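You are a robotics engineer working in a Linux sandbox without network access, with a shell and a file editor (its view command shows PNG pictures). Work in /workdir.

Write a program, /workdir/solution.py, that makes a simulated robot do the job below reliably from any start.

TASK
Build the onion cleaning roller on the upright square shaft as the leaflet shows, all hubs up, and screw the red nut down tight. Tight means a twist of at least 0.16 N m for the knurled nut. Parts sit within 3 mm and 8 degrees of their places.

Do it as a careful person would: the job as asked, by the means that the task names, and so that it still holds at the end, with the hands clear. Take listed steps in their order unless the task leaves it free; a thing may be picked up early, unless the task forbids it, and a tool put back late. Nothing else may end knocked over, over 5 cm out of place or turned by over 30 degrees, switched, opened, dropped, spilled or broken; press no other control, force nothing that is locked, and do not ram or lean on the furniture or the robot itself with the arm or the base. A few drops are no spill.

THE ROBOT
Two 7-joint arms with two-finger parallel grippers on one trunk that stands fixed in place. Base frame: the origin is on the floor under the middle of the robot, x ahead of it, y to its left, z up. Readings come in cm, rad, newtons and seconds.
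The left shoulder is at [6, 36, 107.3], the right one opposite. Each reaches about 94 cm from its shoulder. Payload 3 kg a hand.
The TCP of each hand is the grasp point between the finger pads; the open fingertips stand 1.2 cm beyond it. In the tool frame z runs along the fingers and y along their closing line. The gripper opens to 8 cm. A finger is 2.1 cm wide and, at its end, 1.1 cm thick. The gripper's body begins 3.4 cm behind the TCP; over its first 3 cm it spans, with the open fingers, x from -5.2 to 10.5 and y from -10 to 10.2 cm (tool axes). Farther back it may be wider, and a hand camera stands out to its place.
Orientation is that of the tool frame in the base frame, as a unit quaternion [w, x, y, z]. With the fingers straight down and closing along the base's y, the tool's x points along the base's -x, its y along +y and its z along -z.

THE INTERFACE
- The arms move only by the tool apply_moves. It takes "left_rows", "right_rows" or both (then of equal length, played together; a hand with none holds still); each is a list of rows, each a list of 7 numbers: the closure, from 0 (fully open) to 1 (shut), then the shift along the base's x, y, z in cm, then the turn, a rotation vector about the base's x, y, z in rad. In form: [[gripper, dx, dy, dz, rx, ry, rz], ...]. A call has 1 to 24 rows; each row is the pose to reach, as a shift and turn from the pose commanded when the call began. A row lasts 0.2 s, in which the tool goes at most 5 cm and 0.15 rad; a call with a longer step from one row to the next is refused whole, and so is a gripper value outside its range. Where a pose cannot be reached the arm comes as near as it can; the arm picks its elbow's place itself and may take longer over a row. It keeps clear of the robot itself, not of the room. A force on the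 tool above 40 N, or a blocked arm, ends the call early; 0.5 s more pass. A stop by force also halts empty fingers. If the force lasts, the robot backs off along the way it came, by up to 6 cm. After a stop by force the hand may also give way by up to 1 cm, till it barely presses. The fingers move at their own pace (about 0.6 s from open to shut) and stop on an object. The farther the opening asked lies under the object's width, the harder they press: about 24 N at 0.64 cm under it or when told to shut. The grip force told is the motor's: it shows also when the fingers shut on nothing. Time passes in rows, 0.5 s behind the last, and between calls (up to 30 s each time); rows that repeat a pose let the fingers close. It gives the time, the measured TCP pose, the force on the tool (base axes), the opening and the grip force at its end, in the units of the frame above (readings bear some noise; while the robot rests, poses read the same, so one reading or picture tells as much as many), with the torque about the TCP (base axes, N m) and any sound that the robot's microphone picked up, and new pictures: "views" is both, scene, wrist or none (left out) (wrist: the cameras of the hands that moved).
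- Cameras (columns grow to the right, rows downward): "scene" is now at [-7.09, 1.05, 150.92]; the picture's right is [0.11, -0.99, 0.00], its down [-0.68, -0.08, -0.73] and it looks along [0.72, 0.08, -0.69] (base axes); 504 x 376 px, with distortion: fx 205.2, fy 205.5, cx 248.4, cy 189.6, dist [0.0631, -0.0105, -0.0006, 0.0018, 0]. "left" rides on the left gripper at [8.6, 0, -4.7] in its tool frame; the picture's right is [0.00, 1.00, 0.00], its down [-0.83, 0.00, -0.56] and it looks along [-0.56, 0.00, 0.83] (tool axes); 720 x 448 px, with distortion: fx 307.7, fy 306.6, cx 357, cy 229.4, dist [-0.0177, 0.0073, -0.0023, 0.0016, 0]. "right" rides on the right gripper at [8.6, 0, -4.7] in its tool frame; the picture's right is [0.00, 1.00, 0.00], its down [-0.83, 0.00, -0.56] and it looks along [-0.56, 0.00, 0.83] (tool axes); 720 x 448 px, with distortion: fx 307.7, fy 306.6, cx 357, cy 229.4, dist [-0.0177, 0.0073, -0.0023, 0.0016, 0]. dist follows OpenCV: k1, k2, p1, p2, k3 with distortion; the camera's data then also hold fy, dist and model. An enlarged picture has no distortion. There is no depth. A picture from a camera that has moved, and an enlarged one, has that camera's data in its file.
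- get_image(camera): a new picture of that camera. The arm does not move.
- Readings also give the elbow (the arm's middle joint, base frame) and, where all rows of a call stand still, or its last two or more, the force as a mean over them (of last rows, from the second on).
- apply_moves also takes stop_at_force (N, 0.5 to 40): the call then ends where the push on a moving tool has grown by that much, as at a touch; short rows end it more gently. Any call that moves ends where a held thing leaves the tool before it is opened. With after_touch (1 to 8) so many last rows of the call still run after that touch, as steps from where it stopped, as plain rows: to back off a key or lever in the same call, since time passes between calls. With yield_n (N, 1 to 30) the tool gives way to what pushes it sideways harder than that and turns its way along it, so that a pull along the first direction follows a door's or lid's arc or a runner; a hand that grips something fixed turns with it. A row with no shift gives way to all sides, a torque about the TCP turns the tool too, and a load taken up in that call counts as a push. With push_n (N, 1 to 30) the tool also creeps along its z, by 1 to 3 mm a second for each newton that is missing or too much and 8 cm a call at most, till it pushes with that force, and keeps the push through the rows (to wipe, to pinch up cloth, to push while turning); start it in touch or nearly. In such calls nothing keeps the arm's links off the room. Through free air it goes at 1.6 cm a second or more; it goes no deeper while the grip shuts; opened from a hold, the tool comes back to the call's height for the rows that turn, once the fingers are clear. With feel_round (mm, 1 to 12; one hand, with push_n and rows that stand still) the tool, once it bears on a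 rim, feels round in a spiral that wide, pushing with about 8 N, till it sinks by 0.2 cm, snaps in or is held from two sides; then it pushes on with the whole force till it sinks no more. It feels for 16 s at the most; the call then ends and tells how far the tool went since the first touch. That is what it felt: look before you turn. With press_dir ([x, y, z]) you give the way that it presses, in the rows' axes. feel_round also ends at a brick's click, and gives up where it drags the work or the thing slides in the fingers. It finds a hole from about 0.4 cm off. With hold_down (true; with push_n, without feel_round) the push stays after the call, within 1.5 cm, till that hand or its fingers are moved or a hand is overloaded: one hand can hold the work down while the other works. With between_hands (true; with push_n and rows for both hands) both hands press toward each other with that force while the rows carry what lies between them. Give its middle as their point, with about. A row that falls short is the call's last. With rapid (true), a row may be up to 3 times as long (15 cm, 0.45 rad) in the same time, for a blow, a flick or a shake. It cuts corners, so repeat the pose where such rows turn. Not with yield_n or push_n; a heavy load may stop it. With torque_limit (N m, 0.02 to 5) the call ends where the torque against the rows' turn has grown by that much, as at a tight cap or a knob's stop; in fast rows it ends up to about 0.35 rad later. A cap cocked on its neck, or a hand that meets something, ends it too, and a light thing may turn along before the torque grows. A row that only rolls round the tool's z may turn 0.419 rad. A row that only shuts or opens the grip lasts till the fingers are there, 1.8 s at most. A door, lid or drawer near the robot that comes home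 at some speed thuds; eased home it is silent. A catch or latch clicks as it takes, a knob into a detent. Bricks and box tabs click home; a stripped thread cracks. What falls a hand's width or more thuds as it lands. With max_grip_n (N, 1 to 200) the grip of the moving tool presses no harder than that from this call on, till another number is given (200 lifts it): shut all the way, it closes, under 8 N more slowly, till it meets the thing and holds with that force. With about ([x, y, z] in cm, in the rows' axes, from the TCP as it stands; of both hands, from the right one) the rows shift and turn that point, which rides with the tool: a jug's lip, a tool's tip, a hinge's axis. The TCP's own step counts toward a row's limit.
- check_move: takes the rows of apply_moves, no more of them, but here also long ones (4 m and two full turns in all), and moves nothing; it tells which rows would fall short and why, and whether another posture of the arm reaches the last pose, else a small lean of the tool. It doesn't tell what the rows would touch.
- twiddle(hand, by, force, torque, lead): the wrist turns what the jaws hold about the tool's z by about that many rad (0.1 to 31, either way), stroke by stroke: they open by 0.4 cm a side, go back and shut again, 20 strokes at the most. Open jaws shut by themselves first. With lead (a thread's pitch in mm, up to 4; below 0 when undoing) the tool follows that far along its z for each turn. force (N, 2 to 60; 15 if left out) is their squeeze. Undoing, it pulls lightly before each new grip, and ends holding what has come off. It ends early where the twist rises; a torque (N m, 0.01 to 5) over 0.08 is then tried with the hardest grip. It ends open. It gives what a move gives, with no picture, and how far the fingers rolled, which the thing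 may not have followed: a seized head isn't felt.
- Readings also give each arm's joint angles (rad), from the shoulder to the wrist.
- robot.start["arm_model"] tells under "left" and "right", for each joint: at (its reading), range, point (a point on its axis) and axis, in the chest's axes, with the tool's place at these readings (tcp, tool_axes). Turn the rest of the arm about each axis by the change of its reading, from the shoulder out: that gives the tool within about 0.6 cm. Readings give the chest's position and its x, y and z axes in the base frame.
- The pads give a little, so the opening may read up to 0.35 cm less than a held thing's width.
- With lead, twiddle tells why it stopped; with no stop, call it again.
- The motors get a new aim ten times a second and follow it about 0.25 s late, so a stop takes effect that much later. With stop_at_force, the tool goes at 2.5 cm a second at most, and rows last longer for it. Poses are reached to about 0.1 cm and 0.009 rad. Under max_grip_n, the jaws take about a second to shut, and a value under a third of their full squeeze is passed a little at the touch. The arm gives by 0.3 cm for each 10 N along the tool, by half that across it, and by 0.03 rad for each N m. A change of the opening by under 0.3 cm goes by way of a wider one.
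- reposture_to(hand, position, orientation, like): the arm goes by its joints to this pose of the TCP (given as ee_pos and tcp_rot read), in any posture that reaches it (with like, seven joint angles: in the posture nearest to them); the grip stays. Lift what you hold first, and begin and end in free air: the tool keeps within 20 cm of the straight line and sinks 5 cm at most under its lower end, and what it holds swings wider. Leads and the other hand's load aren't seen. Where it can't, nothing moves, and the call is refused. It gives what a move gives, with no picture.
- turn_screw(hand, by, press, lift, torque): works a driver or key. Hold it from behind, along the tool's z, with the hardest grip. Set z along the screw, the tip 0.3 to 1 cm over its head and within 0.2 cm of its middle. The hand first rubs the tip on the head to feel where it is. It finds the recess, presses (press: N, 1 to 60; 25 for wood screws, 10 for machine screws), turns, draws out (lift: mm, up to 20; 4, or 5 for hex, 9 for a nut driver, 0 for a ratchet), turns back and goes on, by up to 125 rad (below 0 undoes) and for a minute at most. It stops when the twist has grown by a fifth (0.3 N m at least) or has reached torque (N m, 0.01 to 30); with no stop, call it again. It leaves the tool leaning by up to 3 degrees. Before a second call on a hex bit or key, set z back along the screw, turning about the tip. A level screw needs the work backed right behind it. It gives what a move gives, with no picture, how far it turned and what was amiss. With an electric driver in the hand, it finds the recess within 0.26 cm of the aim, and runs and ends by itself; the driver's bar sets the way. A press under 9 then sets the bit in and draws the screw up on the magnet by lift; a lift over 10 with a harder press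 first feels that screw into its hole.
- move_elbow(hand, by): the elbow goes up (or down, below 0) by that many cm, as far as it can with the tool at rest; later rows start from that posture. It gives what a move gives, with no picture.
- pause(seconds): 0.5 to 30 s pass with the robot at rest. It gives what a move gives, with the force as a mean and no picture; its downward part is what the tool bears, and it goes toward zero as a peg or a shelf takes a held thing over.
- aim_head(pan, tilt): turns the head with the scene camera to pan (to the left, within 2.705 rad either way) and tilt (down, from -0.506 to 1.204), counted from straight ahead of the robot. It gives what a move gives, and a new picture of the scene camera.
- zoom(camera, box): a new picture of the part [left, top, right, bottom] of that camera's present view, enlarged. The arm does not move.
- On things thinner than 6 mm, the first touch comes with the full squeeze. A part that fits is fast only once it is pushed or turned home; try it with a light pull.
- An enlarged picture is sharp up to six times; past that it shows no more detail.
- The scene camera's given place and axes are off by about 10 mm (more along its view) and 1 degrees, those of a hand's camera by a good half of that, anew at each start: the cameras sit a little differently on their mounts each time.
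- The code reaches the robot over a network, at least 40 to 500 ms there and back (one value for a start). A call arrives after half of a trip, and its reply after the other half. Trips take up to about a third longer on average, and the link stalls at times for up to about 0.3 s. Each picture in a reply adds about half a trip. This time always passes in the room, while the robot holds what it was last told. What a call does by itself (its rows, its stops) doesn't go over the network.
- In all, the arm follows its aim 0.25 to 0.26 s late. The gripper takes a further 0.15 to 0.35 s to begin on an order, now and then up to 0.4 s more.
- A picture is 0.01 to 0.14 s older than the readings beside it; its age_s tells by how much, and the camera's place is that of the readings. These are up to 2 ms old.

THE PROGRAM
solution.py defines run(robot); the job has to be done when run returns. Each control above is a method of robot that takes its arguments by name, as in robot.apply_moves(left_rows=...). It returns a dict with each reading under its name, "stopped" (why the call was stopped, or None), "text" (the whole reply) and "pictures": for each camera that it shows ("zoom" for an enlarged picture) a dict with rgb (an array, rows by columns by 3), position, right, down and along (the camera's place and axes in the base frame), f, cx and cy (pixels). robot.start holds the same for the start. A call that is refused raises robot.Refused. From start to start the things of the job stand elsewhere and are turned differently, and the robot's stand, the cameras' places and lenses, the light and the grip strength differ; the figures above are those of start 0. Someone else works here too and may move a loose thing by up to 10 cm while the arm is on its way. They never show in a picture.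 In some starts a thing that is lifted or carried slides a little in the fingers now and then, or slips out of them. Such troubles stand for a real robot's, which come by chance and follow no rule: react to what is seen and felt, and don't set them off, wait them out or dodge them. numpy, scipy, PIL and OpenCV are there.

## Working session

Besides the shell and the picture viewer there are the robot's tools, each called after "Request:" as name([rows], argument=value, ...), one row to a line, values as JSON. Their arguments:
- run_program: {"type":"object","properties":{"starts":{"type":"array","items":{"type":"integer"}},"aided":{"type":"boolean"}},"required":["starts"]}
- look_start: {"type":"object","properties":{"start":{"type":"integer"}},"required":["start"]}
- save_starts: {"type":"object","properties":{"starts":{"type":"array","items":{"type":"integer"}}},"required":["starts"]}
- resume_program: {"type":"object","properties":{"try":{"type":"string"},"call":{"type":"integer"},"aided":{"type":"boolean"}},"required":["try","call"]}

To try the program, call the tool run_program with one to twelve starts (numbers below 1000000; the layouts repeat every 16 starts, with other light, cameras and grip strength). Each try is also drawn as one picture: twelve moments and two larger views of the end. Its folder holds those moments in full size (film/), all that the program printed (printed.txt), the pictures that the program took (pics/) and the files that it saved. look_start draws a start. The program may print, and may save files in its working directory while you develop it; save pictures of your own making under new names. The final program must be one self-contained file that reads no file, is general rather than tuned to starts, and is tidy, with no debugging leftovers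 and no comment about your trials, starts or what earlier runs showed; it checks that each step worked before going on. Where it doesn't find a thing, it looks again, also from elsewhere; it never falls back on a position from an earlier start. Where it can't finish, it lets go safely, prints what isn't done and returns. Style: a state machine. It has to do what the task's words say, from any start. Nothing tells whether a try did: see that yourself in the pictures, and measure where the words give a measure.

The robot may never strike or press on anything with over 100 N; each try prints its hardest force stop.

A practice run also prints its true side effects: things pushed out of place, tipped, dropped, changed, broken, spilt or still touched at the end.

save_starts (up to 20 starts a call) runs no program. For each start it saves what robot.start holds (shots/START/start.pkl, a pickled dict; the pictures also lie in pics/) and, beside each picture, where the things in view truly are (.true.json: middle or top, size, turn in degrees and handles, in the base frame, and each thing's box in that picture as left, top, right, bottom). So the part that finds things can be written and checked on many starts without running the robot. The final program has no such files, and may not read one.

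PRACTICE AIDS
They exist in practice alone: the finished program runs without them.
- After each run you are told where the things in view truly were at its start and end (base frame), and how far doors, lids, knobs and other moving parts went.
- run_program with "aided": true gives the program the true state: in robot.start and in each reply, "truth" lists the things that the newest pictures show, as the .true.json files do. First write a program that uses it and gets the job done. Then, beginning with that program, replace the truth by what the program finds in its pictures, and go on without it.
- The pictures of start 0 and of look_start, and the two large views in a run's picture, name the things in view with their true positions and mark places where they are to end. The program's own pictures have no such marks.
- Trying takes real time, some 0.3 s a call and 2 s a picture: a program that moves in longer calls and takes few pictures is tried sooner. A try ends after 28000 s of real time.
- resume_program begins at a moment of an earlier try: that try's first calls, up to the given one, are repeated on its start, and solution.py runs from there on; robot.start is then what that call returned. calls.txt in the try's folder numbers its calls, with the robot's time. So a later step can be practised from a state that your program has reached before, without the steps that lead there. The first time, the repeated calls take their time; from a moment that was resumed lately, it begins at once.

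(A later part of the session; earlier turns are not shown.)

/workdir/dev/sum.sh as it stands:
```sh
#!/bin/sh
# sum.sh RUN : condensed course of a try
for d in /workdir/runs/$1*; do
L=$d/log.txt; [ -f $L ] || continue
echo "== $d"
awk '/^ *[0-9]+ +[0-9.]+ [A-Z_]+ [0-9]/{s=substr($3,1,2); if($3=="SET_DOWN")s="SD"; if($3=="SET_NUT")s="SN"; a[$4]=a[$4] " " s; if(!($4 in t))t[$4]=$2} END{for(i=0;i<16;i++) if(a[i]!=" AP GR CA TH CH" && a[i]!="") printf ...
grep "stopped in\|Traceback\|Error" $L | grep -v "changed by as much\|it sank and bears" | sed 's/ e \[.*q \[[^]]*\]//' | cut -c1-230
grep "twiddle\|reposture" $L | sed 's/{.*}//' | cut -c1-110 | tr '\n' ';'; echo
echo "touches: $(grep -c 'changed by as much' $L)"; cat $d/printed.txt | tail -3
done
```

Request:
run_program(starts=[0,1,2,3,4,5,6,7,8,9,10,15], aided=true)

```text
start 0: the program ran to its end; ended at 923 s after 359 calls; force stops 0; side effects: none; picture: runs/027_start0/film.png
truly, at the start (base frame, cm): ball bearing middle [69.4, -6.5, 74.6], turned -62.0 degrees; end flange middle [78.1, -7.4, 74.6], turned -111.0 degrees; blue star middle [62.5, 18.1, 74.9], turned -75.0 degrees; white spacer middle [62.4, -7.1, 74.5], turned -69.0 degrees; yellow star middle [63.0, 34.5, 74.9], turned -83.0 degrees; white spacer middle [63.8, -14.0, 74.5], turned -104.0 degrees; blue star middle [74.4, 34.0, 74.9], turned -77.0 degrees; white spacer middle [59.9, -19.5, 74.5], turned -85.0 degrees; yellow star middle [90.0, 32.0, 74.9], turned -78.0 degrees; white spacer middle [62.6, -27.0, 74.5], turned -94.0 degrees; blue star middle [77.3, 15.4, 74.9], turned -49.0 degrees; end flange middle [79.9, -16.9, 74.6], turned -96.0 degrees; ball bearing middle [72.1, -17.4, 74.6], turned -86.0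 degrees; white spacer middle [66.7, -21.5, 74.5], turned -89.0 degrees; drive pulley middle [86.4, -28.0, 74.8], turned -63.0 degrees; knurled nut middle [76.0, -28.2, 74.8], turned 94.0 degrees
truly, at the end (base frame, cm): ball bearing middle [67.5, 4.0, 77.0], turned -62.0 degrees; end flange middle [67.5, 4.0, 78.2], turned 180.0 degrees; blue star middle [67.5, 4.0, 79.8], turned -89.0 degrees; white spacer middle [67.5, 4.0, 81.2], turned -74.0 degrees; yellow star middle [67.5, 4.0, 82.7], turned -88.0 degrees; white spacer middle [62.3, -21.8, 75.4], turned 50.0 degrees; blue star middle [74.4, 34.0, 74.9], turned -77.0 degrees; white spacer middle [67.5, 4.0, 84.1], turned -71.0 degrees; yellow star middle [67.5, 4.1, 88.4], turned 0.0 degrees; white spacer middle [67.5, 4.3, 97.0], turned -85.0 degrees; blue star middle [67.5, 4.0, 85.5], turned 90.0 degrees; end flange middle [79.9, -16.9, 74.6], turned -96.0 degrees; ball bearing middle [72.1, -17.4, 74.6], turned -86.0 degrees; white spacer middle [67.5, 4.0, 87.0], turned -43.0 degrees; drive pulley middle [86.4, -28.0, 74.8], turned -63.0 degrees; knurled nut middle [76.0, -28.2, 74.8], turned 94.0 degrees
Not done: survey did not succeed. Still to fit: white spacer, blue star, end flange, ball bearing, white spacer, drive pulley, knurled nut.
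calls 359 sim 922.8 real 955 cpu 188

start 1: the program ran to its end; ended at 464 s after 203 calls; force stops 1, the hardest at 40 N; side effects: none; picture: runs/027_start1/film.png
truly, at the start (base frame, cm): ball bearing middle [69.9, -9.9, 74.6], turned -73.0 degrees; end flange middle [78.5, -5.0, 74.6], turned -112.0 degrees; blue star middle [61.8, 18.7, 74.9], turned -81.0 degrees; white spacer middle [63.8, -7.5, 74.5], turned -80.0 degrees; yellow star middle [61.7, 32.5, 74.9], turned -75.0 degrees; white spacer middle [62.3, -14.7, 74.5], turned -89.0 degrees; blue star middle [73.0, 32.6, 74.9], turned -81.0 degrees; white spacer middle [59.7, -20.8, 74.5], turned -88.0 degrees; yellow star middle [85.9, 35.3, 74.9], turned -78.0 degrees; white spacer middle [62.9, -26.8, 74.5], turned -122.0 degrees; blue star middle [73.9, 17.1, 74.9], turned -82.0 degrees; end flange middle [81.4, -14.7, 74.6], turned -81.0 degrees; ball bearing middle [69.9, -19.4, 74.6], turned -76.0 degrees; white spacer middle [69.1, -28.5, 74.5], turned -102.0 degrees; drive pulley middle [89.9, -25.6, 74.8], turned -50.0 degrees; knurled nut middle [75.0, -25.6, 74.8], turned 100.0 degrees
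truly, at the end (base frame, cm): ball bearing middle [67.5, 4.0, 77.0], turned -44.0 degrees; end flange middle [67.5, 4.0, 78.2], turned -90.0 degrees; blue star middle [61.6, 19.2, 74.9], turned -73.0 degrees; yellow star middle [67.5, 4.0, 82.7], turned -180.0 degrees; white spacer middle [67.5, 4.0, 84.1], turned -81.0 degrees; blue star middle [73.0, 32.6, 74.9], turned -81.0 degrees; white spacer middle [67.6, 4.0, 85.2], turned -81.0 degrees; yellow star middle [85.9, 35.3, 74.9], turned -78.0 degrees; white spacer middle [62.9, -26.8, 74.5], turned -122.0 degrees; blue star middle [67.5, 4.0, 79.8], turned -90.0 degrees; end flange middle [81.4, -14.7, 74.6], turned -81.0 degrees; ball bearing middle [69.9, -19.4, 74.6], turned -76.0 degrees; white spacer middle [69.1, -28.5, 74.5], turned -102.0 degrees; drive pulley middle [89.9, -25.6, 74.8], turned -50.0 degrees; knurled nut middle [75.0, -25.6, 74.8], turned 100.0 degrees
Not done: grip did not succeed. Still to fit: white spacer, blue star, white spacer, yellow star, white spacer, blue star, end flange, ball bearing, white spacer, drive pulley, knurled nut.
calls 203 sim 464.3 real 596 cpu 90

start 2: the program ran to its end; ended at 259 s after 97 calls; force stops 0; side effects: none; picture: runs/027_start2/film.png
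truly, at the start (base frame, cm): ball bearing middle [68.1, -8.8, 74.6], turned -98.0 degrees; end flange middle [81.1, -8.5, 74.6], turned -105.0 degrees; blue star middle [62.2, 16.7, 74.9], turned -69.0 degrees; white spacer middle [58.6, -6.9, 74.5], turned -102.0 degrees; yellow star middle [63.3, 31.2, 74.9], turned -76.0 degrees; white spacer middle [59.8, -14.9, 74.5], turned -92.0 degrees; blue star middle [75.0, 31.0, 74.9], turned -75.0 degrees; white spacer middle [62.3, -20.2, 74.5], turned -113.0 degrees; yellow star middle [89.3, 32.8, 74.9], turned -64.0 degrees; white spacer middle [59.0, -28.6, 74.5], turned -102.0 degrees; blue star middle [75.9, 17.9, 74.9], turned -85.0 degrees; end flange middle [79.1, -17.8, 74.6], turned -93.0 degrees; ball bearing middle [70.2, -15.3, 74.6], turned -75.0 degrees; white spacer middle [66.2, -26.8, 74.5], turned -108.0 degrees; drive pulley middle [84.8, -25.9, 74.8], turned -65.0 degrees; knurled nut middle [75.4, -27.5, 74.8], turned 122.0 degrees
truly, at the end (base frame, cm): ball bearing middle [67.4, 4.0, 77.0], turned -104.0 degrees; end flange middle [65.2, -11.1, 74.6], turned 129.0 degrees; blue star middle [62.2, 16.7, 74.9], turned -69.0 degrees; white spacer middle [58.6, -6.9, 74.5], turned -102.0 degrees; yellow star middle [63.3, 31.2, 74.9], turned -76.0 degrees; white spacer middle [59.8, -14.9, 74.5], turned -92.0 degrees; blue star middle [75.0, 31.0, 74.9], turned -75.0 degrees; white spacer middle [62.3, -20.2, 74.5], turned -113.0 degrees; yellow star middle [89.3, 32.8, 74.9], turned -64.0 degrees; white spacer middle [59.0, -28.6, 74.5], turned -102.0 degrees; blue star middle [75.9, 17.9, 74.9], turned -85.0 degrees; end flange middle [79.1, -17.8, 74.6], turned -93.0 degrees; ball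 bearing middle [70.2, -15.5, 74.6], turned -76.0 degrees; white spacer middle [66.2, -26.8, 74.5], turned -108.0 degrees; drive pulley middle [84.8, -25.9, 74.8], turned -65.0 degrees; knurled nut middle [75.4, -27.5, 74.8], turned 122.0 degrees
Not done: grip did not succeed. Still to fit: end flange, blue star, white spacer, yellow star, white spacer, blue star, white spacer, yellow star, white spacer, blue star, end flange, ball bearing, white spacer, drive pulley, knurled nut.
calls 97 sim 259.1 real 337 cpu 56

start 3: the program ran to its end; ended at 779 s after 302 calls; force stops 0; side effects: none; picture: runs/027_start3/film.png
truly, at the start (base frame, cm): ball bearing middle [68.7, -8.1, 74.6], turned -83.0 degrees; end flange middle [77.9, -6.3, 74.6], turned -124.0 degrees; blue star middle [63.8, 18.6, 74.9], turned -83.0 degrees; white spacer middle [58.3, -3.1, 74.5], turned -87.0 degrees; yellow star middle [62.8, 31.3, 74.9], turned -97.0 degrees; white spacer middle [60.6, -9.0, 74.5], turned -91.0 degrees; blue star middle [75.8, 32.9, 74.9], turned -86.0 degrees; white spacer middle [58.9, -15.8, 74.5], turned -84.0 degrees; yellow star middle [92.2, 29.9, 74.9], turned -89.0 degrees; white spacer middle [61.8, -25.0, 74.5], turned -81.0 degrees; blue star middle [80.3, 21.4, 74.9], turned -82.0 degrees; end flange middle [77.9, -17.4, 74.6], turned -120.0 degrees; ball bearing middle [69.6, -16.1, 74.6], turned -102.0 degrees; white spacer middle [69.2, -26.8, 74.5], turned -125.0 degrees; drive pulley middle [91.6, -26.3, 74.8], turned -104.0 degrees; knurled nut middle [75.3, -27.8, 74.8], turned 54.0 degrees
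truly, at the end (base frame, cm): ball bearing middle [67.5, 4.0, 77.0], turned -75.0 degrees; end flange middle [67.5, 4.1, 78.2], turned -90.0 degrees; blue star middle [67.5, 4.0, 79.8], turned -90.0 degrees; yellow star middle [67.5, 4.0, 82.7], turned -90.0 degrees; white spacer middle [67.5, 4.0, 84.1], turned -78.0 degrees; blue star middle [75.8, 32.9, 74.9], turned -86.0 degrees; white spacer middle [67.5, 4.0, 87.0], turned -76.0 degrees; yellow star middle [80.4, 17.0, 74.9], turned -7.0 degrees; white spacer middle [61.8, -25.0, 74.5], turned -81.0 degrees; blue star middle [67.5, 4.0, 85.5], turned -88.0 degrees; end flange middle [77.9, -17.4, 74.6], turned -120.0 degrees; ball bearing middle [69.6, -16.1, 74.6], turned -102.0 degrees; white spacer middle [69.2, -26.8, 74.5], turned -125.0 degrees; drive pulley middle [91.6, -26.3, 74.8], turned -104.0 degrees; knurled nut middle [75.3, -27.8, 74.8], turned 54.0 degrees
Not done: grip did not succeed. Still to fit: yellow star, white spacer, blue star, end flange, ball bearing, white spacer, drive pulley, knurled nut.
calls 302 sim 779.3 real 853 cpu 143

start 4: the program ran to its end; ended at 417 s after 159 calls; force stops 0; side effects: none; picture: runs/027_start4/film.png
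truly, at the start (base frame, cm): ball bearing middle [69.5, -8.4, 74.6], turned -95.0 degrees; end flange middle [80.6, -4.8, 74.6], turned -79.0 degrees; blue star middle [62.9, 17.9, 74.9], turned -77.0 degrees; white spacer middle [58.5, -1.8, 74.5], turned -100.0 degrees; yellow star middle [63.3, 34.4, 74.9], turned -77.0 degrees; white spacer middle [63.2, -14.8, 74.5], turned -109.0 degrees; blue star middle [75.1, 31.0, 74.9], turned -77.0 degrees; white spacer middle [58.4, -21.3, 74.5], turned -101.0 degrees; yellow star middle [89.0, 34.9, 74.9], turned -92.0 degrees; white spacer middle [60.1, -28.1, 74.5], turned -86.0 degrees; blue star middle [78.6, 19.7, 74.9], turned -89.0 degrees; end flange middle [80.0, -20.0, 74.6], turned -102.0 degrees; ball bearing middle [71.5, -17.4, 74.6], turned -65.0 degrees; white spacer middle [70.2, -27.3, 74.5], turned -116.0 degrees; drive pulley middle [90.8, -24.3, 74.8], turned -101.0 degrees; knurled nut middle [82.4, -27.8, 74.8], turned 58.0 degrees
truly, at the end (base frame, cm): ball bearing middle [67.5, 4.0, 77.0], turned -113.0 degrees; end flange middle [67.5, 4.0, 78.2], turned -90.0 degrees; blue star middle [67.5, 4.0, 79.8], turned -90.0 degrees; white spacer middle [67.5, 4.0, 81.2], turned -102.0 degrees; yellow star middle [64.5, 30.5, 74.9], turned 112.0 degrees; white spacer middle [63.2, -14.8, 74.5], turned -109.0 degrees; blue star middle [75.1, 31.0, 74.9], turned -77.0 degrees; white spacer middle [58.4, -21.3, 74.5], turned -101.0 degrees; yellow star middle [89.0, 34.9, 74.9], turned -92.0 degrees; white spacer middle [60.1, -28.1, 74.5], turned -86.0 degrees; blue star middle [78.6, 19.7, 74.9], turned -89.0 degrees; end flange middle [80.0, -20.0, 74.6], turned -102.0 degrees; ball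 bearing middle [71.5, -17.4, 74.6], turned -65.0 degrees; white spacer middle [70.2, -27.3, 74.5], turned -116.0 degrees; drive pulley middle [90.8, -24.3, 74.8], turned -101.0 degrees; knurled nut middle [82.4, -27.8, 74.8], turned 58.0 degrees
Not done: grip did not succeed. Still to fit: yellow star, white spacer, blue star, white spacer, yellow star, white spacer, blue star, end flange, ball bearing, white spacer, drive pulley, knurled nut.
calls 159 sim 416.7 real 574 cpu 91

start 5: the program ran to its end; ended at 451 s after 179 calls; force stops 0; side effects: star blue0 on the floor; picture: runs/027_start5/film.png
truly, at the start (base frame, cm): ball bearing middle [68.8, -7.9, 74.6], turned -85.0 degrees; end flange middle [78.3, -3.1, 74.6], turned -117.0 degrees; blue star middle [62.5, 16.9, 74.9], turned -72.0 degrees; white spacer middle [59.8, -4.5, 74.5], turned -98.0 degrees; yellow star middle [64.0, 33.7, 74.9], turned -93.0 degrees; white spacer middle [60.3, -9.7, 74.5], turned -109.0 degrees; blue star middle [75.4, 33.4, 74.9], turned -70.0 degrees; white spacer middle [57.9, -15.8, 74.5], turned -94.0 degrees; yellow star middle [87.9, 34.7, 74.9], turned -93.0 degrees; white spacer middle [61.6, -26.4, 74.5], turned -139.0 degrees; blue star middle [77.9, 18.9, 74.9], turned -51.0 degrees; end flange middle [77.6, -14.2, 74.6], turned -109.0 degrees; ball bearing middle [69.9, -19.6, 74.6], turned -89.0 degrees; white spacer middle [77.6, -24.7, 74.5], turned -79.0 degrees; drive pulley middle [85.0, -28.4, 74.8], turned -69.0 degrees; knurled nut middle [68.1, -13.7, 74.8], turned 82.0 degrees
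truly, at the end (base frame, cm): ball bearing middle [67.5, 4.0, 77.0], turned -85.0 degrees; end flange middle [67.5, 4.1, 78.2], turned -90.0 degrees; blue star middle [28.6, 13.7, 0.9], turned 33.0 degrees; white spacer middle [67.5, 4.0, 81.2], turned -111.0 degrees; yellow star middle [66.6, 31.4, 74.9], turned -74.0 degrees; white spacer middle [60.3, -9.7, 74.5], turned -109.0 degrees; blue star middle [75.4, 33.4, 74.9], turned -70.0 degrees; white spacer middle [57.9, -15.8, 74.5], turned -94.0 degrees; yellow star middle [87.9, 34.7, 74.9], turned -93.0 degrees; white spacer middle [61.6, -26.4, 74.5], turned -139.0 degrees; blue star middle [67.5, 4.0, 79.8], turned -89.0 degrees; end flange middle [77.6, -14.2, 74.6], turned -109.0 degrees; ball bearing middle [69.9, -19.6, 74.6], turned -89.0 degrees; white spacer middle [77.6, -24.7, 74.5], turned -79.0 degrees; drive pulley middle [85.0, -28.4, 74.8], turned -69.0 degrees; knurled nut middle [68.1, -13.7, 74.8], turned 82.0 degrees
Not done: grip did not succeed. Still to fit: yellow star, white spacer, blue star, white spacer, yellow star, white spacer, blue star, end flange, ball bearing, white spacer, drive pulley, knurled nut.
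calls 179 sim 450.7 real 633 cpu 104

start 6: the program ran to its end; ended at 426 s after 161 calls; force stops 0; side effects: none; picture: runs/027_start6/film.png
truly, at the start (base frame, cm): ball bearing middle [69.6, -7.0, 74.6], turned -72.0 degrees; end flange middle [77.2, -5.9, 74.6], turned -77.0 degrees; blue star middle [62.3, 17.0, 74.9], turned -71.0 degrees; white spacer middle [59.4, -3.3, 74.5], turned -72.0 degrees; yellow star middle [62.6, 30.3, 74.9], turned -85.0 degrees; white spacer middle [61.1, -9.0, 74.5], turned -83.0 degrees; blue star middle [73.9, 31.3, 74.9], turned -79.0 degrees; white spacer middle [60.4, -15.8, 74.5], turned -72.0 degrees; yellow star middle [88.8, 34.9, 74.9], turned -80.0 degrees; white spacer middle [62.3, -29.6, 74.5], turned -118.0 degrees; blue star middle [79.6, 11.3, 74.9], turned -70.0 degrees; end flange middle [79.3, -15.8, 74.6], turned -112.0 degrees; ball bearing middle [69.8, -15.5, 74.6], turned -74.0 degrees; white spacer middle [68.4, -26.9, 74.5], turned -72.0 degrees; drive pulley middle [87.9, -27.1, 74.8], turned -101.0 degrees; knurled nut middle [74.8, -24.3, 74.8], turned 106.0 degrees
truly, at the end (base frame, cm): ball bearing middle [67.5, 4.0, 77.0], turned -92.0 degrees; end flange middle [83.9, -4.4, 74.6], turned -170.0 degrees; blue star middle [63.7, 20.0, 74.9], turned -67.0 degrees; white spacer middle [59.4, -3.3, 74.5], turned -72.0 degrees; yellow star middle [62.6, 30.3, 74.9], turned -85.0 degrees; white spacer middle [61.1, -9.0, 74.5], turned -83.0 degrees; blue star middle [73.9, 31.3, 74.9], turned -79.0 degrees; white spacer middle [60.4, -15.8, 74.5], turned -72.0 degrees; yellow star middle [88.8, 34.9, 74.9], turned -80.0 degrees; white spacer middle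 [62.3, -29.6, 74.5], turned -118.0 degrees; blue star middle [79.6, 11.3, 74.9], turned -70.0 degrees; end flange middle [67.5, 4.0, 78.2], turned -90.0 degrees; ball bearing middle [69.8, -15.5, 74.6], turned -74.0 degrees; white spacer middle [68.4, -26.9, 74.5], turned -72.0 degrees; drive pulley middle [87.9, -27.1, 74.8], turned -101.0 degrees; knurled nut middle [74.8, -24.3, 74.8], turned 106.0 degrees
Not done: grip did not succeed. Still to fit: blue star, white spacer, yellow star, white spacer, blue star, white spacer, yellow star, white spacer, blue star, end flange, ball bearing, white spacer, drive pulley, knurled nut.
calls 161 sim 425.8 real 559 cpu 93

start 7: the program ran to its end; ended at 466 s after 158 calls; force stops 0; side effects: none; picture: runs/027_start7/film.png
truly, at the start (base frame, cm): ball bearing middle [71.2, -10.0, 74.6], turned -83.0 degrees; end flange middle [79.1, -4.5, 74.6], turned -93.0 degrees; blue star middle [62.0, 18.2, 74.9], turned -81.0 degrees; white spacer middle [65.2, -7.9, 74.5], turned -67.0 degrees; yellow star middle [62.3, 32.8, 74.9], turned -94.0 degrees; white spacer middle [59.2, -11.4, 74.5], turned -104.0 degrees; blue star middle [74.7, 31.5, 74.9], turned -65.0 degrees; white spacer middle [61.5, -19.3, 74.5], turned -79.0 degrees; yellow star middle [91.6, 33.1, 74.9], turned -70.0 degrees; white spacer middle [62.0, -24.6, 74.5], turned -89.0 degrees; blue star middle [81.0, 19.4, 74.9], turned -97.0 degrees; end flange middle [83.8, -17.1, 74.6], turned -82.0 degrees; ball bearing middle [70.2, -18.5, 74.6], turned -104.0 degrees; white spacer middle [74.3, -29.2, 74.5], turned -99.0 degrees; drive pulley middle [89.6, -27.3, 74.8], turned -70.0 degrees; knurled nut middle [80.4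, -29.1, 74.8], turned 76.0 degrees
truly, at the end (base frame, cm): ball bearing middle [67.5, 4.0, 77.0], turned -62.0 degrees; end flange middle [58.0, 10.3, 74.6], turned -170.0 degrees; blue star middle [67.7, 19.8, 74.9], turned -107.0 degrees; white spacer middle [65.2, -7.9, 74.5], turned -67.0 degrees; yellow star middle [62.3, 32.8, 74.9], turned -94.0 degrees; white spacer middle [59.2, -11.4, 74.5], turned -104.0 degrees; blue star middle [74.7, 31.5, 74.9], turned -65.0 degrees; white spacer middle [61.5, -19.3, 74.5], turned -79.0 degrees; yellow star middle [91.6, 33.1, 74.9], turned -70.0 degrees; white spacer middle [62.0, -24.6, 74.5], turned -89.0 degrees; blue star middle [81.0, 19.4, 74.9], turned -97.0 degrees; end flange middle [67.5, 4.0, 78.2], turned -90.0 degrees; ball bearing middle [70.2, -18.5, 74.6], turned -104.0 degrees; white spacer middle [74.3, -29.2, 74.5], turned -99.0 degrees; drive pulley middle [89.6, -27.3, 74.8], turned -70.0 degrees; knurled nut middle [80.4, -29.1, 74.8], turned 76.0 degrees
Not done: grip did not succeed. Still to fit: blue star, white spacer, yellow star, white spacer, blue star, white spacer, yellow star, white spacer, blue star, end flange, ball bearing, white spacer, drive pulley, knurled nut.
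calls 158 sim 465.5 real 572 cpu 90

start 8: the program ran to its end; ended at 297 s after 110 calls; force stops 0; side effects: none; picture: runs/027_start8/film.png
truly, at the start (base frame, cm): ball bearing middle [72.1, -10.1, 74.6], turned -94.0 degrees; end flange middle [80.4, -7.9, 74.6], turned -110.0 degrees; blue star middle [61.1, 16.5, 74.9], turned -75.0 degrees; white spacer middle [61.0, -6.0, 74.5], turned -63.0 degrees; yellow star middle [62.9, 30.0, 74.9], turned -77.0 degrees; white spacer middle [59.9, -12.4, 74.5], turned -98.0 degrees; blue star middle [75.5, 30.9, 74.9], turned -81.0 degrees; white spacer middle [61.2, -20.8, 74.5], turned -130.0 degrees; yellow star middle [94.1, 30.9, 74.9], turned -76.0 degrees; white spacer middle [59.8, -27.5, 74.5], turned -92.0 degrees; blue star middle [76.8, 19.5, 74.9], turned -95.0 degrees; end flange middle [80.1, -17.5, 74.6], turned -100.0 degrees; ball bearing middle [68.7, -17.5, 74.6], turned -106.0 degrees; white spacer middle [73.3, -24.4, 74.5], turned -86.0 degrees; drive pulley middle [90.5, -25.9, 74.8], turned -75.0 degrees; knurled nut middle [80.5, -26.7, 74.8], turned 95.0 degrees
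truly, at the end (base frame, cm): ball bearing middle [67.5, 4.0, 77.0], turned -71.0 degrees; end flange middle [74.4, -8.7, 74.6], turned -178.0 degrees; blue star middle [61.1, 16.5, 74.9], turned -75.0 degrees; white spacer middle [61.0, -6.0, 74.5], turned -63.0 degrees; yellow star middle [62.9, 30.0, 74.9], turned -77.0 degrees; white spacer middle [59.9, -12.4, 74.5], turned -98.0 degrees; blue star middle [75.5, 30.9, 74.9], turned -81.0 degrees; white spacer middle [61.2, -20.8, 74.5], turned -130.0 degrees; yellow star middle [94.1, 30.9, 74.9], turned -76.0 degrees; white spacer middle [59.8, -27.5, 74.5], turned -92.0 degrees; blue star middle [76.8, 19.5, 74.9], turned -95.0 degrees; end flange middle [80.1, -17.5, 74.6], turned -100.0 degrees; ball bearing middle [68.7, -17.5, 74.6], turned -106.0 degrees; white spacer middle [73.3, -24.4, 74.5], turned -86.0 degrees; drive pulley middle [90.5, -25.9, 74.8], turned -75.0 degrees; knurled nut middle [80.5, -26.7, 74.8], turned 95.0 degrees
Not done: grip did not succeed. Still to fit: end flange, blue star, white spacer, yellow star, white spacer, blue star, white spacer, yellow star, white spacer, blue star, end flange, ball bearing, white spacer, drive pulley, knurled nut.
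calls 110 sim 296.6 real 383 cpu 61

start 9: the program ran to its end; ended at 1067 s after 341 calls; force stops 0; side effects: star yellow0 on the floor; picture: runs/027_start9/film.png
truly, at the start (base frame, cm): ball bearing middle [70.5, -7.1, 74.6], turned -86.0 degrees; end flange middle [80.3, -3.9, 74.6], turned -87.0 degrees; blue star middle [62.5, 16.7, 74.9], turned -78.0 degrees; white spacer middle [60.4, -8.0, 74.5], turned -89.0 degrees; yellow star middle [62.7, 28.5, 74.9], turned -89.0 degrees; white spacer middle [59.8, -14.2, 74.5], turned -99.0 degrees; blue star middle [74.6, 30.0, 74.9], turned -94.0 degrees; white spacer middle [63.2, -20.4, 74.5], turned -65.0 degrees; yellow star middle [91.6, 34.3, 74.9], turned -75.0 degrees; white spacer middle [60.7, -28.2, 74.5], turned -83.0 degrees; blue star middle [81.0, 7.2, 74.9], turned -68.0 degrees; end flange middle [77.8, -13.4, 74.6], turned -80.0 degrees; ball bearing middle [69.2, -16.3, 74.6], turned -81.0 degrees; white spacer middle [76.2, -22.8, 74.5], turned -94.0 degrees; drive pulley middle [86.0, -26.0, 74.8], turned -63.0 degrees; knurled nut middle [74.4, -29.6, 74.8], turned 67.0 degrees
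truly, at the end (base frame, cm): ball bearing middle [67.5, 4.0, 77.0], turned -76.0 degrees; end flange middle [74.7, 3.7, 75.3], turned -100.0 degrees; blue star middle [67.5, 4.0, 79.8], turned -90.0 degrees; white spacer middle [67.5, 4.0, 81.2], turned -88.0 degrees; white spacer middle [67.5, 3.9, 84.1], turned -71.0 degrees; blue star middle [74.6, 30.0, 74.9], turned -94.0 degrees; white spacer middle [67.5, 4.0, 87.0], turned -43.0 degrees; yellow star middle [67.5, 4.0, 82.7], turned -90.0 degrees; white spacer middle [60.7, -28.2, 74.5], turned -83.0 degrees; blue star middle [67.5, 4.0, 85.5], turned 0.0 degrees; end flange middle [67.5, 4.0, 78.2], turned -89.0 degrees; ball bearing middle [69.2, -16.3, 74.6], turned -81.0 degrees; white spacer middle [76.2, -22.8, 74.5], turned -94.0 degrees; drive pulley middle [86.0, -26.0, 74.8], turned -63.0 degrees; knurled nut middle [74.4, -29.6, 74.8], turned 67.0 degrees
Not done: survey did not succeed. Still to fit: yellow star, white spacer, blue star, end flange, ball bearing, white spacer, drive pulley, knurled nut.
calls 341 sim 1066.3 real 1032 cpu 210

start 10: the program ran to its end; ended at 721 s after 288 calls; force stops 0; side effects: star yellow1 on the floor; picture: runs/027_start10/film.png
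truly, at the start (base frame, cm): ball bearing middle [70.1, -10.1, 74.6], turned -81.0 degrees; end flange middle [77.5, -7.8, 74.6], turned -91.0 degrees; blue star middle [61.6, 18.4, 74.9], turned -77.0 degrees; white spacer middle [60.0, -8.1, 74.5], turned -87.0 degrees; yellow star middle [63.4, 31.9, 74.9], turned -98.0 degrees; white spacer middle [61.5, -14.4, 74.5], turned -86.0 degrees; blue star middle [75.5, 34.4, 74.9], turned -76.0 degrees; white spacer middle [61.5, -19.3, 74.5], turned -85.0 degrees; yellow star middle [91.5, 33.3, 74.9], turned -80.0 degrees; white spacer middle [62.5, -25.0, 74.5], turned -123.0 degrees; blue star middle [78.9, 19.4, 74.9], turned -55.0 degrees; end flange middle [79.0, -17.5, 74.6], turned -89.0 degrees; ball bearing middle [70.5, -18.6, 74.6], turned -93.0 degrees; white spacer middle [68.7, -28.3, 74.5], turned -132.0 degrees; drive pulley middle [88.4, -27.0, 74.8], turned -66.0 degrees; knurled nut middle [80.4, -24.0, 74.8], turned 78.0 degrees
truly, at the end (base frame, cm): ball bearing middle [67.5, 4.0, 77.0], turned -55.0 degrees; end flange middle [66.3, -5.1, 74.6], turned 134.0 degrees; blue star middle [67.5, 4.1, 79.8], turned -90.0 degrees; yellow star middle [67.5, 4.0, 82.7], turned -90.0 degrees; white spacer middle [67.5, 4.0, 84.1], turned 157.0 degrees; blue star middle [75.5, 34.4, 74.9], turned -76.0 degrees; white spacer middle [67.5, 4.1, 87.0], turned 76.0 degrees; yellow star middle [92.2, 78.7, 0.9], turned 30.0 degrees; white spacer middle [62.5, -25.0, 74.5], turned -123.0 degrees; blue star middle [67.5, 4.0, 85.5], turned -90.0 degrees; end flange middle [67.5, 4.0, 78.2], turned -90.0 degrees; ball bearing middle [70.5, -18.6, 74.6], turned -93.0 degrees; white spacer middle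 [68.7, -28.3, 74.5], turned -132.0 degrees; drive pulley middle [88.4, -27.0, 74.8], turned -66.0 degrees; knurled nut middle [80.4, -24.0, 74.8], turned 78.0 degrees
Not done: survey did not succeed. Still to fit: yellow star, white spacer, blue star, end flange, ball bearing, white spacer, drive pulley, knurled nut.
calls 288 sim 721.1 real 845 cpu 148

start 15: the program ran to its end; ended at 893 s after 284 calls; force stops 0; side effects: star blue0 on the floor; picture: runs/027_start15/film.png
truly, at the start (base frame, cm): ball bearing middle [69.3, 2.6, 74.6], turned -80.0 degrees; end flange middle [80.1, 7.9, 74.6], turned -104.0 degrees; blue star middle [63.0, 27.5, 74.9], turned -75.0 degrees; white spacer middle [61.0, 3.9, 74.5], turned -94.0 degrees; yellow star middle [63.6, 39.0, 74.9], turned -98.0 degrees; white spacer middle [58.9, -2.2, 74.5], turned -103.0 degrees; blue star middle [75.5, 41.2, 74.9], turned -85.0 degrees; white spacer middle [58.4, -9.5, 74.5], turned -86.0 degrees; yellow star middle [90.2, 43.9, 74.9], turned -68.0 degrees; white spacer middle [59.2, -18.6, 74.5], turned -91.0 degrees; blue star middle [74.9, 25.2, 74.9], turned -97.0 degrees; end flange middle [78.1, -4.6, 74.6], turned -112.0 degrees; ball bearing middle [70.5, -9.1, 74.6], turned -96.0 degrees; white spacer middle [68.5, -16.4, 74.5], turned -115.0 degrees; drive pulley middle [86.5, -18.0, 74.8], turned -88.0 degrees; knurled nut middle [74.4, -17.6, 74.8], turned 86.0 degrees
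truly, at the end (base frame, cm): ball bearing middle [67.5, 14.1, 77.0], turned -79.0 degrees; end flange middle [72.6, 11.3, 75.6], turned -89.0 degrees; blue star middle [75.1, 80.1, 0.9], turned -84.0 degrees; white spacer middle [67.5, 14.0, 81.2], turned -77.0 degrees; yellow star middle [68.7, 20.9, 75.7], turned -132.0 degrees; white spacer middle [58.9, -2.2, 74.5], turned -103.0 degrees; blue star middle [75.9, 41.4, 74.9], turned -89.0 degrees; white spacer middle [58.4, -9.5, 74.5], turned -86.0 degrees; yellow star middle [90.2, 43.9, 74.9], turned -68.0 degrees; white spacer middle [59.2, -18.6, 74.5], turned -91.0 degrees; blue star middle [67.5, 14.0, 79.8], turned -92.0 degrees; end flange middle [67.5, 14.0, 78.2], turned -90.0 degrees; ball bearing middle [70.5, -9.1, 74.6], turned -96.0 degrees; white spacer middle [68.5, -16.4, 74.5], turned -115.0 degrees; drive pulley middle [86.5, -18.0, 74.8], turned -88.0 degrees; knurled nut middle [74.4, -17.6, 74.8], turned 86.0 degrees
Not done: grip did not succeed. Still to fit: yellow star, white spacer, blue star, white spacer, yellow star, white spacer, blue star, end flange, ball bearing, white spacer, drive pulley, knurled nut.
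calls 284 sim 893.1 real 890 cpu 169
```

```bash
cd /workdir; for d in runs/027_*; do echo "$d $(grep 'FORCED DROP' $d/log.txt | sed 's/.*DROP//' | tr '\n' ';')"; done; dev/sum.sh 027 | grep "^0(\|^==" | sed 's/AP GR CA CA CH SU/~/g; s/AP GR CA TH CH/ok/g' | cut -c1-400; python3 - <<'P'
import cv2,numpy as np,pickle,glob
ims=[]
for d in sorted(glob.glob('/workdir/runs/027_*')):
    L=pickle.load(open(d+'/log.pkl','rb'))
    es=[e for e in L if e['f']=='find_parts' and e['state']=='approach']
    e=es[-1]; im=cv2.imdecode(e['pic']['png'],1)[...,::-1]; im=cv2.resize(np.ascontiguousarray(im[:400,100:620]),(360,277)); cv2.putText(im,d[-7:]+' %d'%e['n'],(5,20),0,0.7,(0,0,255),2); ims.append(im)
cv2.imwrite('/workdir/v/tmp.png',np.vstack([np.hstack(ims[i:i+4]) for i in range(0,12,4)]))
P
```

```text
runs/027_start0  1 end flange at 0.0; 4 yellow star at 7.7; 5 white spacer at 7.4; 6 blue star at 8.0; 7 white spacer at 0.1; 8 yellow star at 7.9; 9 white spacer at 0.0;
runs/027_start1  3 white spacer at 3.1; 4 yellow star at 7.2; 5 white spacer at 0.1;
runs/027_start10  1 end flange at 3.9; 4 yellow star at 0.0; 5 white spacer at 0.0; 6 blue star at 7.6; 7 white spacer at 3.5; 8 yellow star at 3.6;
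runs/027_start15  1 end flange at 6.9; 2 blue star at 0.0; 4 yellow star at 7.2;
runs/027_start2  1 end flange at 7.3;
runs/027_start3  5 white spacer at 0.0; 8 yellow star at 3.8;
runs/027_start4  4 yellow star at 3.9;
runs/027_start5  2 blue star at 0.1; 4 yellow star at 7.5;
runs/027_start6  1 end flange at 3.3; 2 blue star at 0.0;
runs/027_start7  1 end flange at 0.1; 2 blue star at 7.8;
runs/027_start8  1 end flange at 6.5;
runs/027_start9  1 end flange at 7.1; 4 yellow star at 0.1; 5 white spacer at 11.9; 6 blue star at 7.7;
== /workdir/runs/027_start0
0(0): FI SU ok | 1(120): AP GR AP AP SU ~ ok | 4(345): ~ ok | 5(441): ~ ok | 6(535): ~ ok | 7(637): AP GR CA CA CH | 8(667): ~ ok | 9(778): AP AP SU AP GR ~ AP SU AP | 
== /workdir/runs/027_start1
0(0): FI SU ok | 3(185): AP GR CA CA CH | 4(212): ~ ok | 5(303): ~ AP GR CA TH CA TH CH GR CH GR CH | 
== /workdir/runs/027_start10
0(0): FI SU ok | 1(122): ~ ok | 4(283): AP GR CA CA CH | 5(312): ~ ok | 6(403): ~ ok | 7(501): ~ ok | 8(595): ~ AP SU AP SU AP | 
== /workdir/runs/027_start15
0(0): FI SU ok | 1(155): ~ AP AP DR DR DR AP AP DR DR DR ok | 2(469): ~ ok | 4(618): ~ AP GR AP GR AP GR DR DR DR DR DR DR DR SU AP | 
== /workdir/runs/027_start2
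0(0): FI SU ok | 1(126): ~ AP GR AP GR AP GR DR AP | 
== /workdir/runs/027_start3
0(0): FI SU ok | 5(293): ~ AP GR CA CA CA CA TH CA TH CH GR CA CA TH CA TH CA TH CH | 8(574): ~ AP GR AP GR AP GR DR AP | 
== /workdir/runs/027_start4
0(0): FI SU ok | 4(241): ~ AP GR AP GR AP GR DR AP | 
== /workdir/runs/027_start5
0(0): FI SU ok | 2(142): ~ ok | 4(274): ~ AP GR AP GR AP GR DR AP | 
== /workdir/runs/027_start6
0(0): FI SU ok | 1(119): ~ AP GR AP ok | 2(227): ~ AP GR AP GR AP GR DR AP | 
== /workdir/runs/027_start7
0(0): FI SU ok | 1(137): ~ ok | 2(242): ~ AP GR AP GR AP GR DR DR AP | 
== /workdir/runs/027_start8
0(0): FI SU ok | 1(126): ~ AP GR AP GR AP GR DR AP | 
== /workdir/runs/027_start9
0(0): FI SU ok | 1(130): ~ AP AP DR DR DR AP AP DR DR DR ok | 4(533): ~ ok | 5(650): ~ AP AP DR ok | 6(816): ~ ok | 8(971): AP SU AP SU AP SU AP | 
```

View /workdir/v/tmp.png

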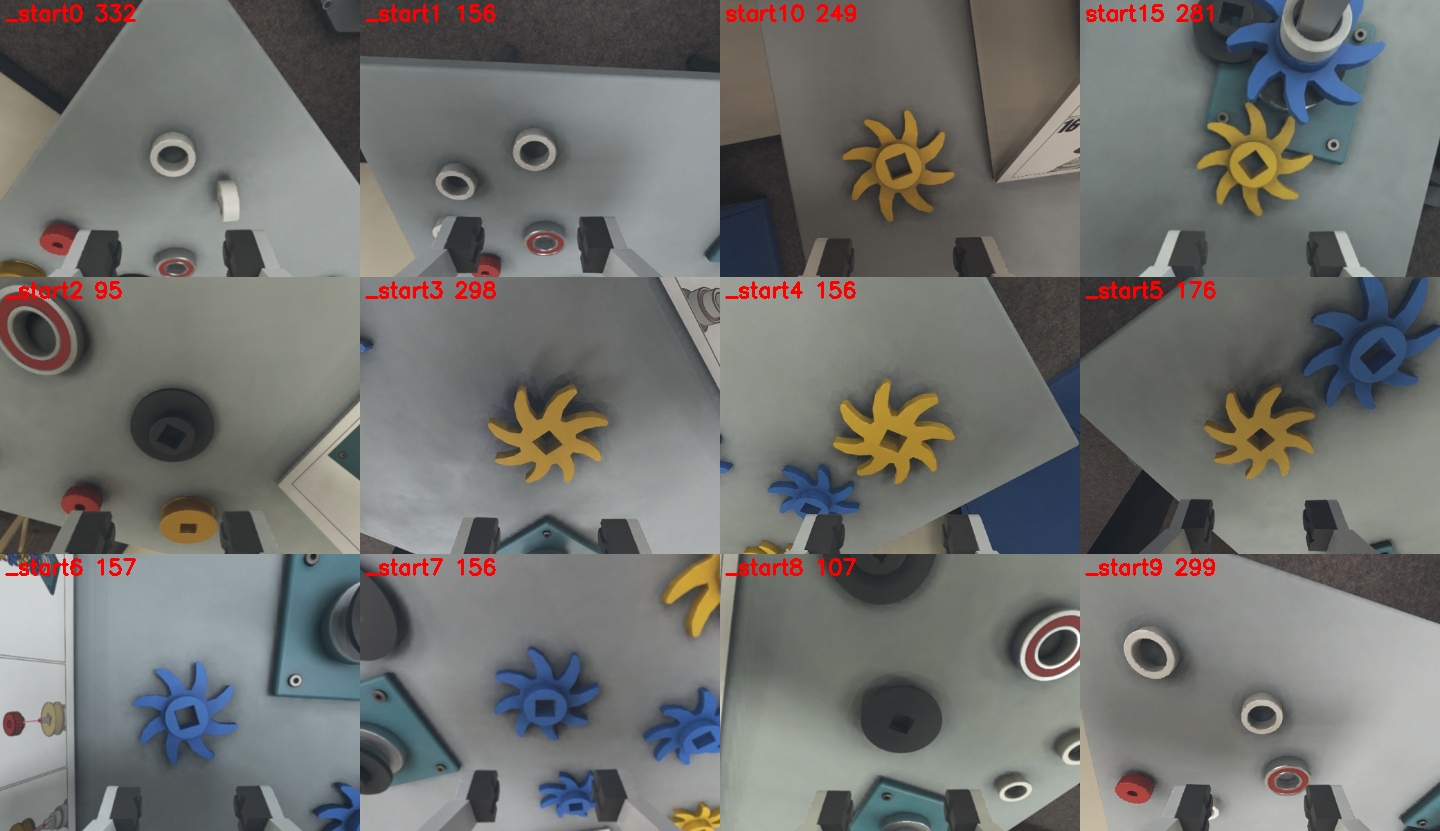

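```bash
cd /workdir && for s in 2 6 7 8 15; do echo "== $s"; tac runs/027_start$s/log.txt | awk '{print} /FORCED DROP/{exit}' | tac | grep "fit \|DRAG" | sed 's/ moved.*score/ score/' | cut -c1-100 | head -12; done; for s in 0 1; do echo "== $s";  tac runs/027_start$s/log.txt | awk '{print} /FORCED DROP/{exit}' | tac | grep -v "plan \|  move" | cut -c1-170 | head -8; done
```

```text
== 2
  60  157.8   fit end flange place [67.56  3.93 77.12] score 0.34 1.2
  61  157.8   fit end flange place [68.04  3.53 97.18] score 0.28 1.1
  75  203.1   fit end flange place [ 64.94 -11.23  74.01] score 0.36 1.3
  81  215.4   fit end flange place [ 65.   -11.14  74.01] score 0.36 1.5
  87  228.2   fit end flange place [ 65.08 -11.1   74.01] score 0.37 1.3
  91  237.2 DRAG 1 end flange
  93  242.5   fit end flange place [ 65.2  -11.07  74.01] score 0.40 1.3
  95  250.0   fit end flange place [ 79.07 -17.8   74.01] score 0.71 1.6
== 6
 109  260.9   fit blue star place [67.43  4.   78.18] score 0.14 1.6
 110  260.9   fit blue star place [67.94  4.34 96.9 ] score 0.19 1.6
 123  302.9   fit blue star place [64.91 12.2  73.98] score 0.46 2.1
 130  321.6   fit blue star place [65.04 12.8  73.98] score 0.46 2.5
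 137  340.1   fit blue star place [65.16 12.26 73.98] score 0.47 2.6
 141  349.1 DRAG 2 blue star
 144  356.8   fit blue star place [64.99 12.46 73.98] score 0.67 1.8
 155  406.9   fit blue star place [65.09 17.21 73.98] score 0.28 1.9
 157  413.9   fit blue star place [79.69 11.25 73.98] score 0.75 2.0
== 7
 103  273.9   fit blue star place [67.5   4.06 78.18] score 0.14 1.5
 104  273.9   fit blue star place [67.95  3.88 97.85] score 0.15 1.7
 116  316.2   fit blue star place [66.29 11.89 73.98] score 0.50 2.2
 123  336.5   fit blue star place [66.27 12.51 73.98] score 0.47 2.3
 130  357.7   fit blue star place [66.14 11.79 73.98] score 0.50 2.1
 134  367.3 DRAG 2 blue star
 135  367.3   fit blue star place [66.17 11.82 73.98] score 0.50 1.8
 135  367.3 DRAG 2 blue star
 141  389.1   fit blue star place [66.27 12.12 73.97] score 0.71 1.6
 151  435.9   fit blue star place [67.05 16.86 73.97] score 0.28 2.3
 156  456.4   fit blue star place [67.63 19.86 73.98] score 0.70 2.2
== 8
  60  148.4   fit end flange place [67.58  4.   77.38] score 0.33 1.1
  61  148.4   fit end flange place [67.98  3.97 96.07] score 0.28 1.2
  76  194.0   fit end flange place [ 81.81 -11.39  73.95] score 0.38 1.6
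  83  210.1   fit end flange place [ 81.95 -11.31  73.95] score 0.33 1.9
  89  224.6   fit end flange place [ 81.86 -11.31  73.95] score 0.37 1.4
  93  233.0 DRAG 1 end flange
  95  237.1   fit end flange place [ 81.93 -11.37  73.95] score 0.38 1.3
 105  278.8   fit end flange place [77.24 -9.06 73.95] score 0.16 1.4
 107  286.2   fit end flange place [74.5  -8.72 73.95] score 0.36 1.5
== 15
 211  644.9   fit yellow star place [67.4  14.   81.09] score 0.22 2.3
 212  644.9   fit yellow star place [67.09 13.56 96.13] score 0.16 2.2
 225  693.2   fit yellow star place [68.68 21.15 73.99] score 0.62 2.4
 231  710.1   fit yellow star place [68.66 21.09 73.99] score 0.62 2.3
 236  720.7   fit yellow star place [68.61 21.01 73.99] score 0.62 2.5
 240  732.6 DRAG 4 yellow star
 242  736.8   fit yellow star place [68.66 20.92 73.99] score 0.74 2.4
 242  736.8 DRAG 4 yellow star
 247  756.3   fit yellow star place [68.67 20.93 73.99] score 0.74 2.1
 247  756.3 DRAG 4 yellow star
 253  777.3   fit end flange place [72.6  11.41 73.99] score 0.56 1.8
 253  777.3 DRAG 4 yellow star
== 0
 336  857.5 FORCED DROP 9 white spacer at 0.0
 337  862.5 CARRY 9 white spacer
 338  864.3 CHECK 9 white spacer
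 340  865.9   fit white spacer place [67.48  3.99 88.88] moved [ 0.03 -0.02 -0.72] turn [0. 0. 0.] score 0.31 1.0
 340  865.9   colour 0.0
 341  865.9   fit white spacer place [67.36  4.43 96.27] moved [-0.1   0.42 -0.83] turn [-8.59  5.29  0.  ] score 0.34 1.0
 341  865.9 SURVEY 9 white spacer
 343  871.1   parts [('ball', 72.0, -17.4, 1.17), ('drive', 86.3, -28.1, 1.0), ('knurled', 76.1, -28.2, 1.0), ('end', 79.9, -16.9, 0.9)] 1.5
== 1
 139  323.3 FORCED DROP 5 white spacer at 0.1
 140  327.7 CARRY 5 white spacer
 141  328.9 CHECK 5 white spacer
 143  330.2   fit white spacer place [67.44  3.99 83.06] moved [-0.04 -0.06 -0.76] turn [0. 0. 0.] score 0.27 1.0
 143  330.2   colour 0.0
 144  330.2   fit white spacer place [67.67  4.47 96.12] moved [ 0.19  0.42 -0.99] turn [-2.16  8.52  0.  ] score 0.40 1.1
 144  330.2 SURVEY 5 white spacer
 146  337.0   parts [('ball', 70.1, -19.4, 1.11), ('knurled', 75.0, -25.5, 1.0), ('drive', 89.9, -25.5, 1.0), ('white', 59.6, -20.7, 0.92), ('white', 69.1, -28.4, 0.91), 
```

```bash
cd /workdir && cat > dev/show.py <<'P'
import cv2,numpy as np,pickle,sys
ims=[]
for arg in sys.argv[1:]:
    run,ns=arg.split(':'); ns=[int(a) for a in ns.split(',')]
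    L=pickle.load(open(f'/workdir/runs/{run}/log.pkl','rb')); seen=set()
    for e in L:
        if 'pic' in e and e['n'] in ns and e['n'] not in seen:
            seen.add(e['n']); im=cv2.imdecode(e['pic']['png'],1)[...,::-1]; im=cv2.resize(np.ascontiguousarray(im),(480,299),interpolation=cv2.INTER_AREA); cv2.putText(im,run[9:]+':'+str(e['n']),(5,20),0,0.7,(0,0,255),2); ims.append(im)
while len(ims)%3 and len(ims)>3: ims.append(ims[0]*0)
cv2.imwrite('/workdir/v/tmp.png',np.vstack([np.hstack(ims[i:i+3]) for i in range(0,len(ims),3)]))
P
python3 dev/show.py 027_start0:340,341 027_start1:143,144 027_start6:123,144 027_start15:225,253 027_start8:76
```

```text
(no output)
```

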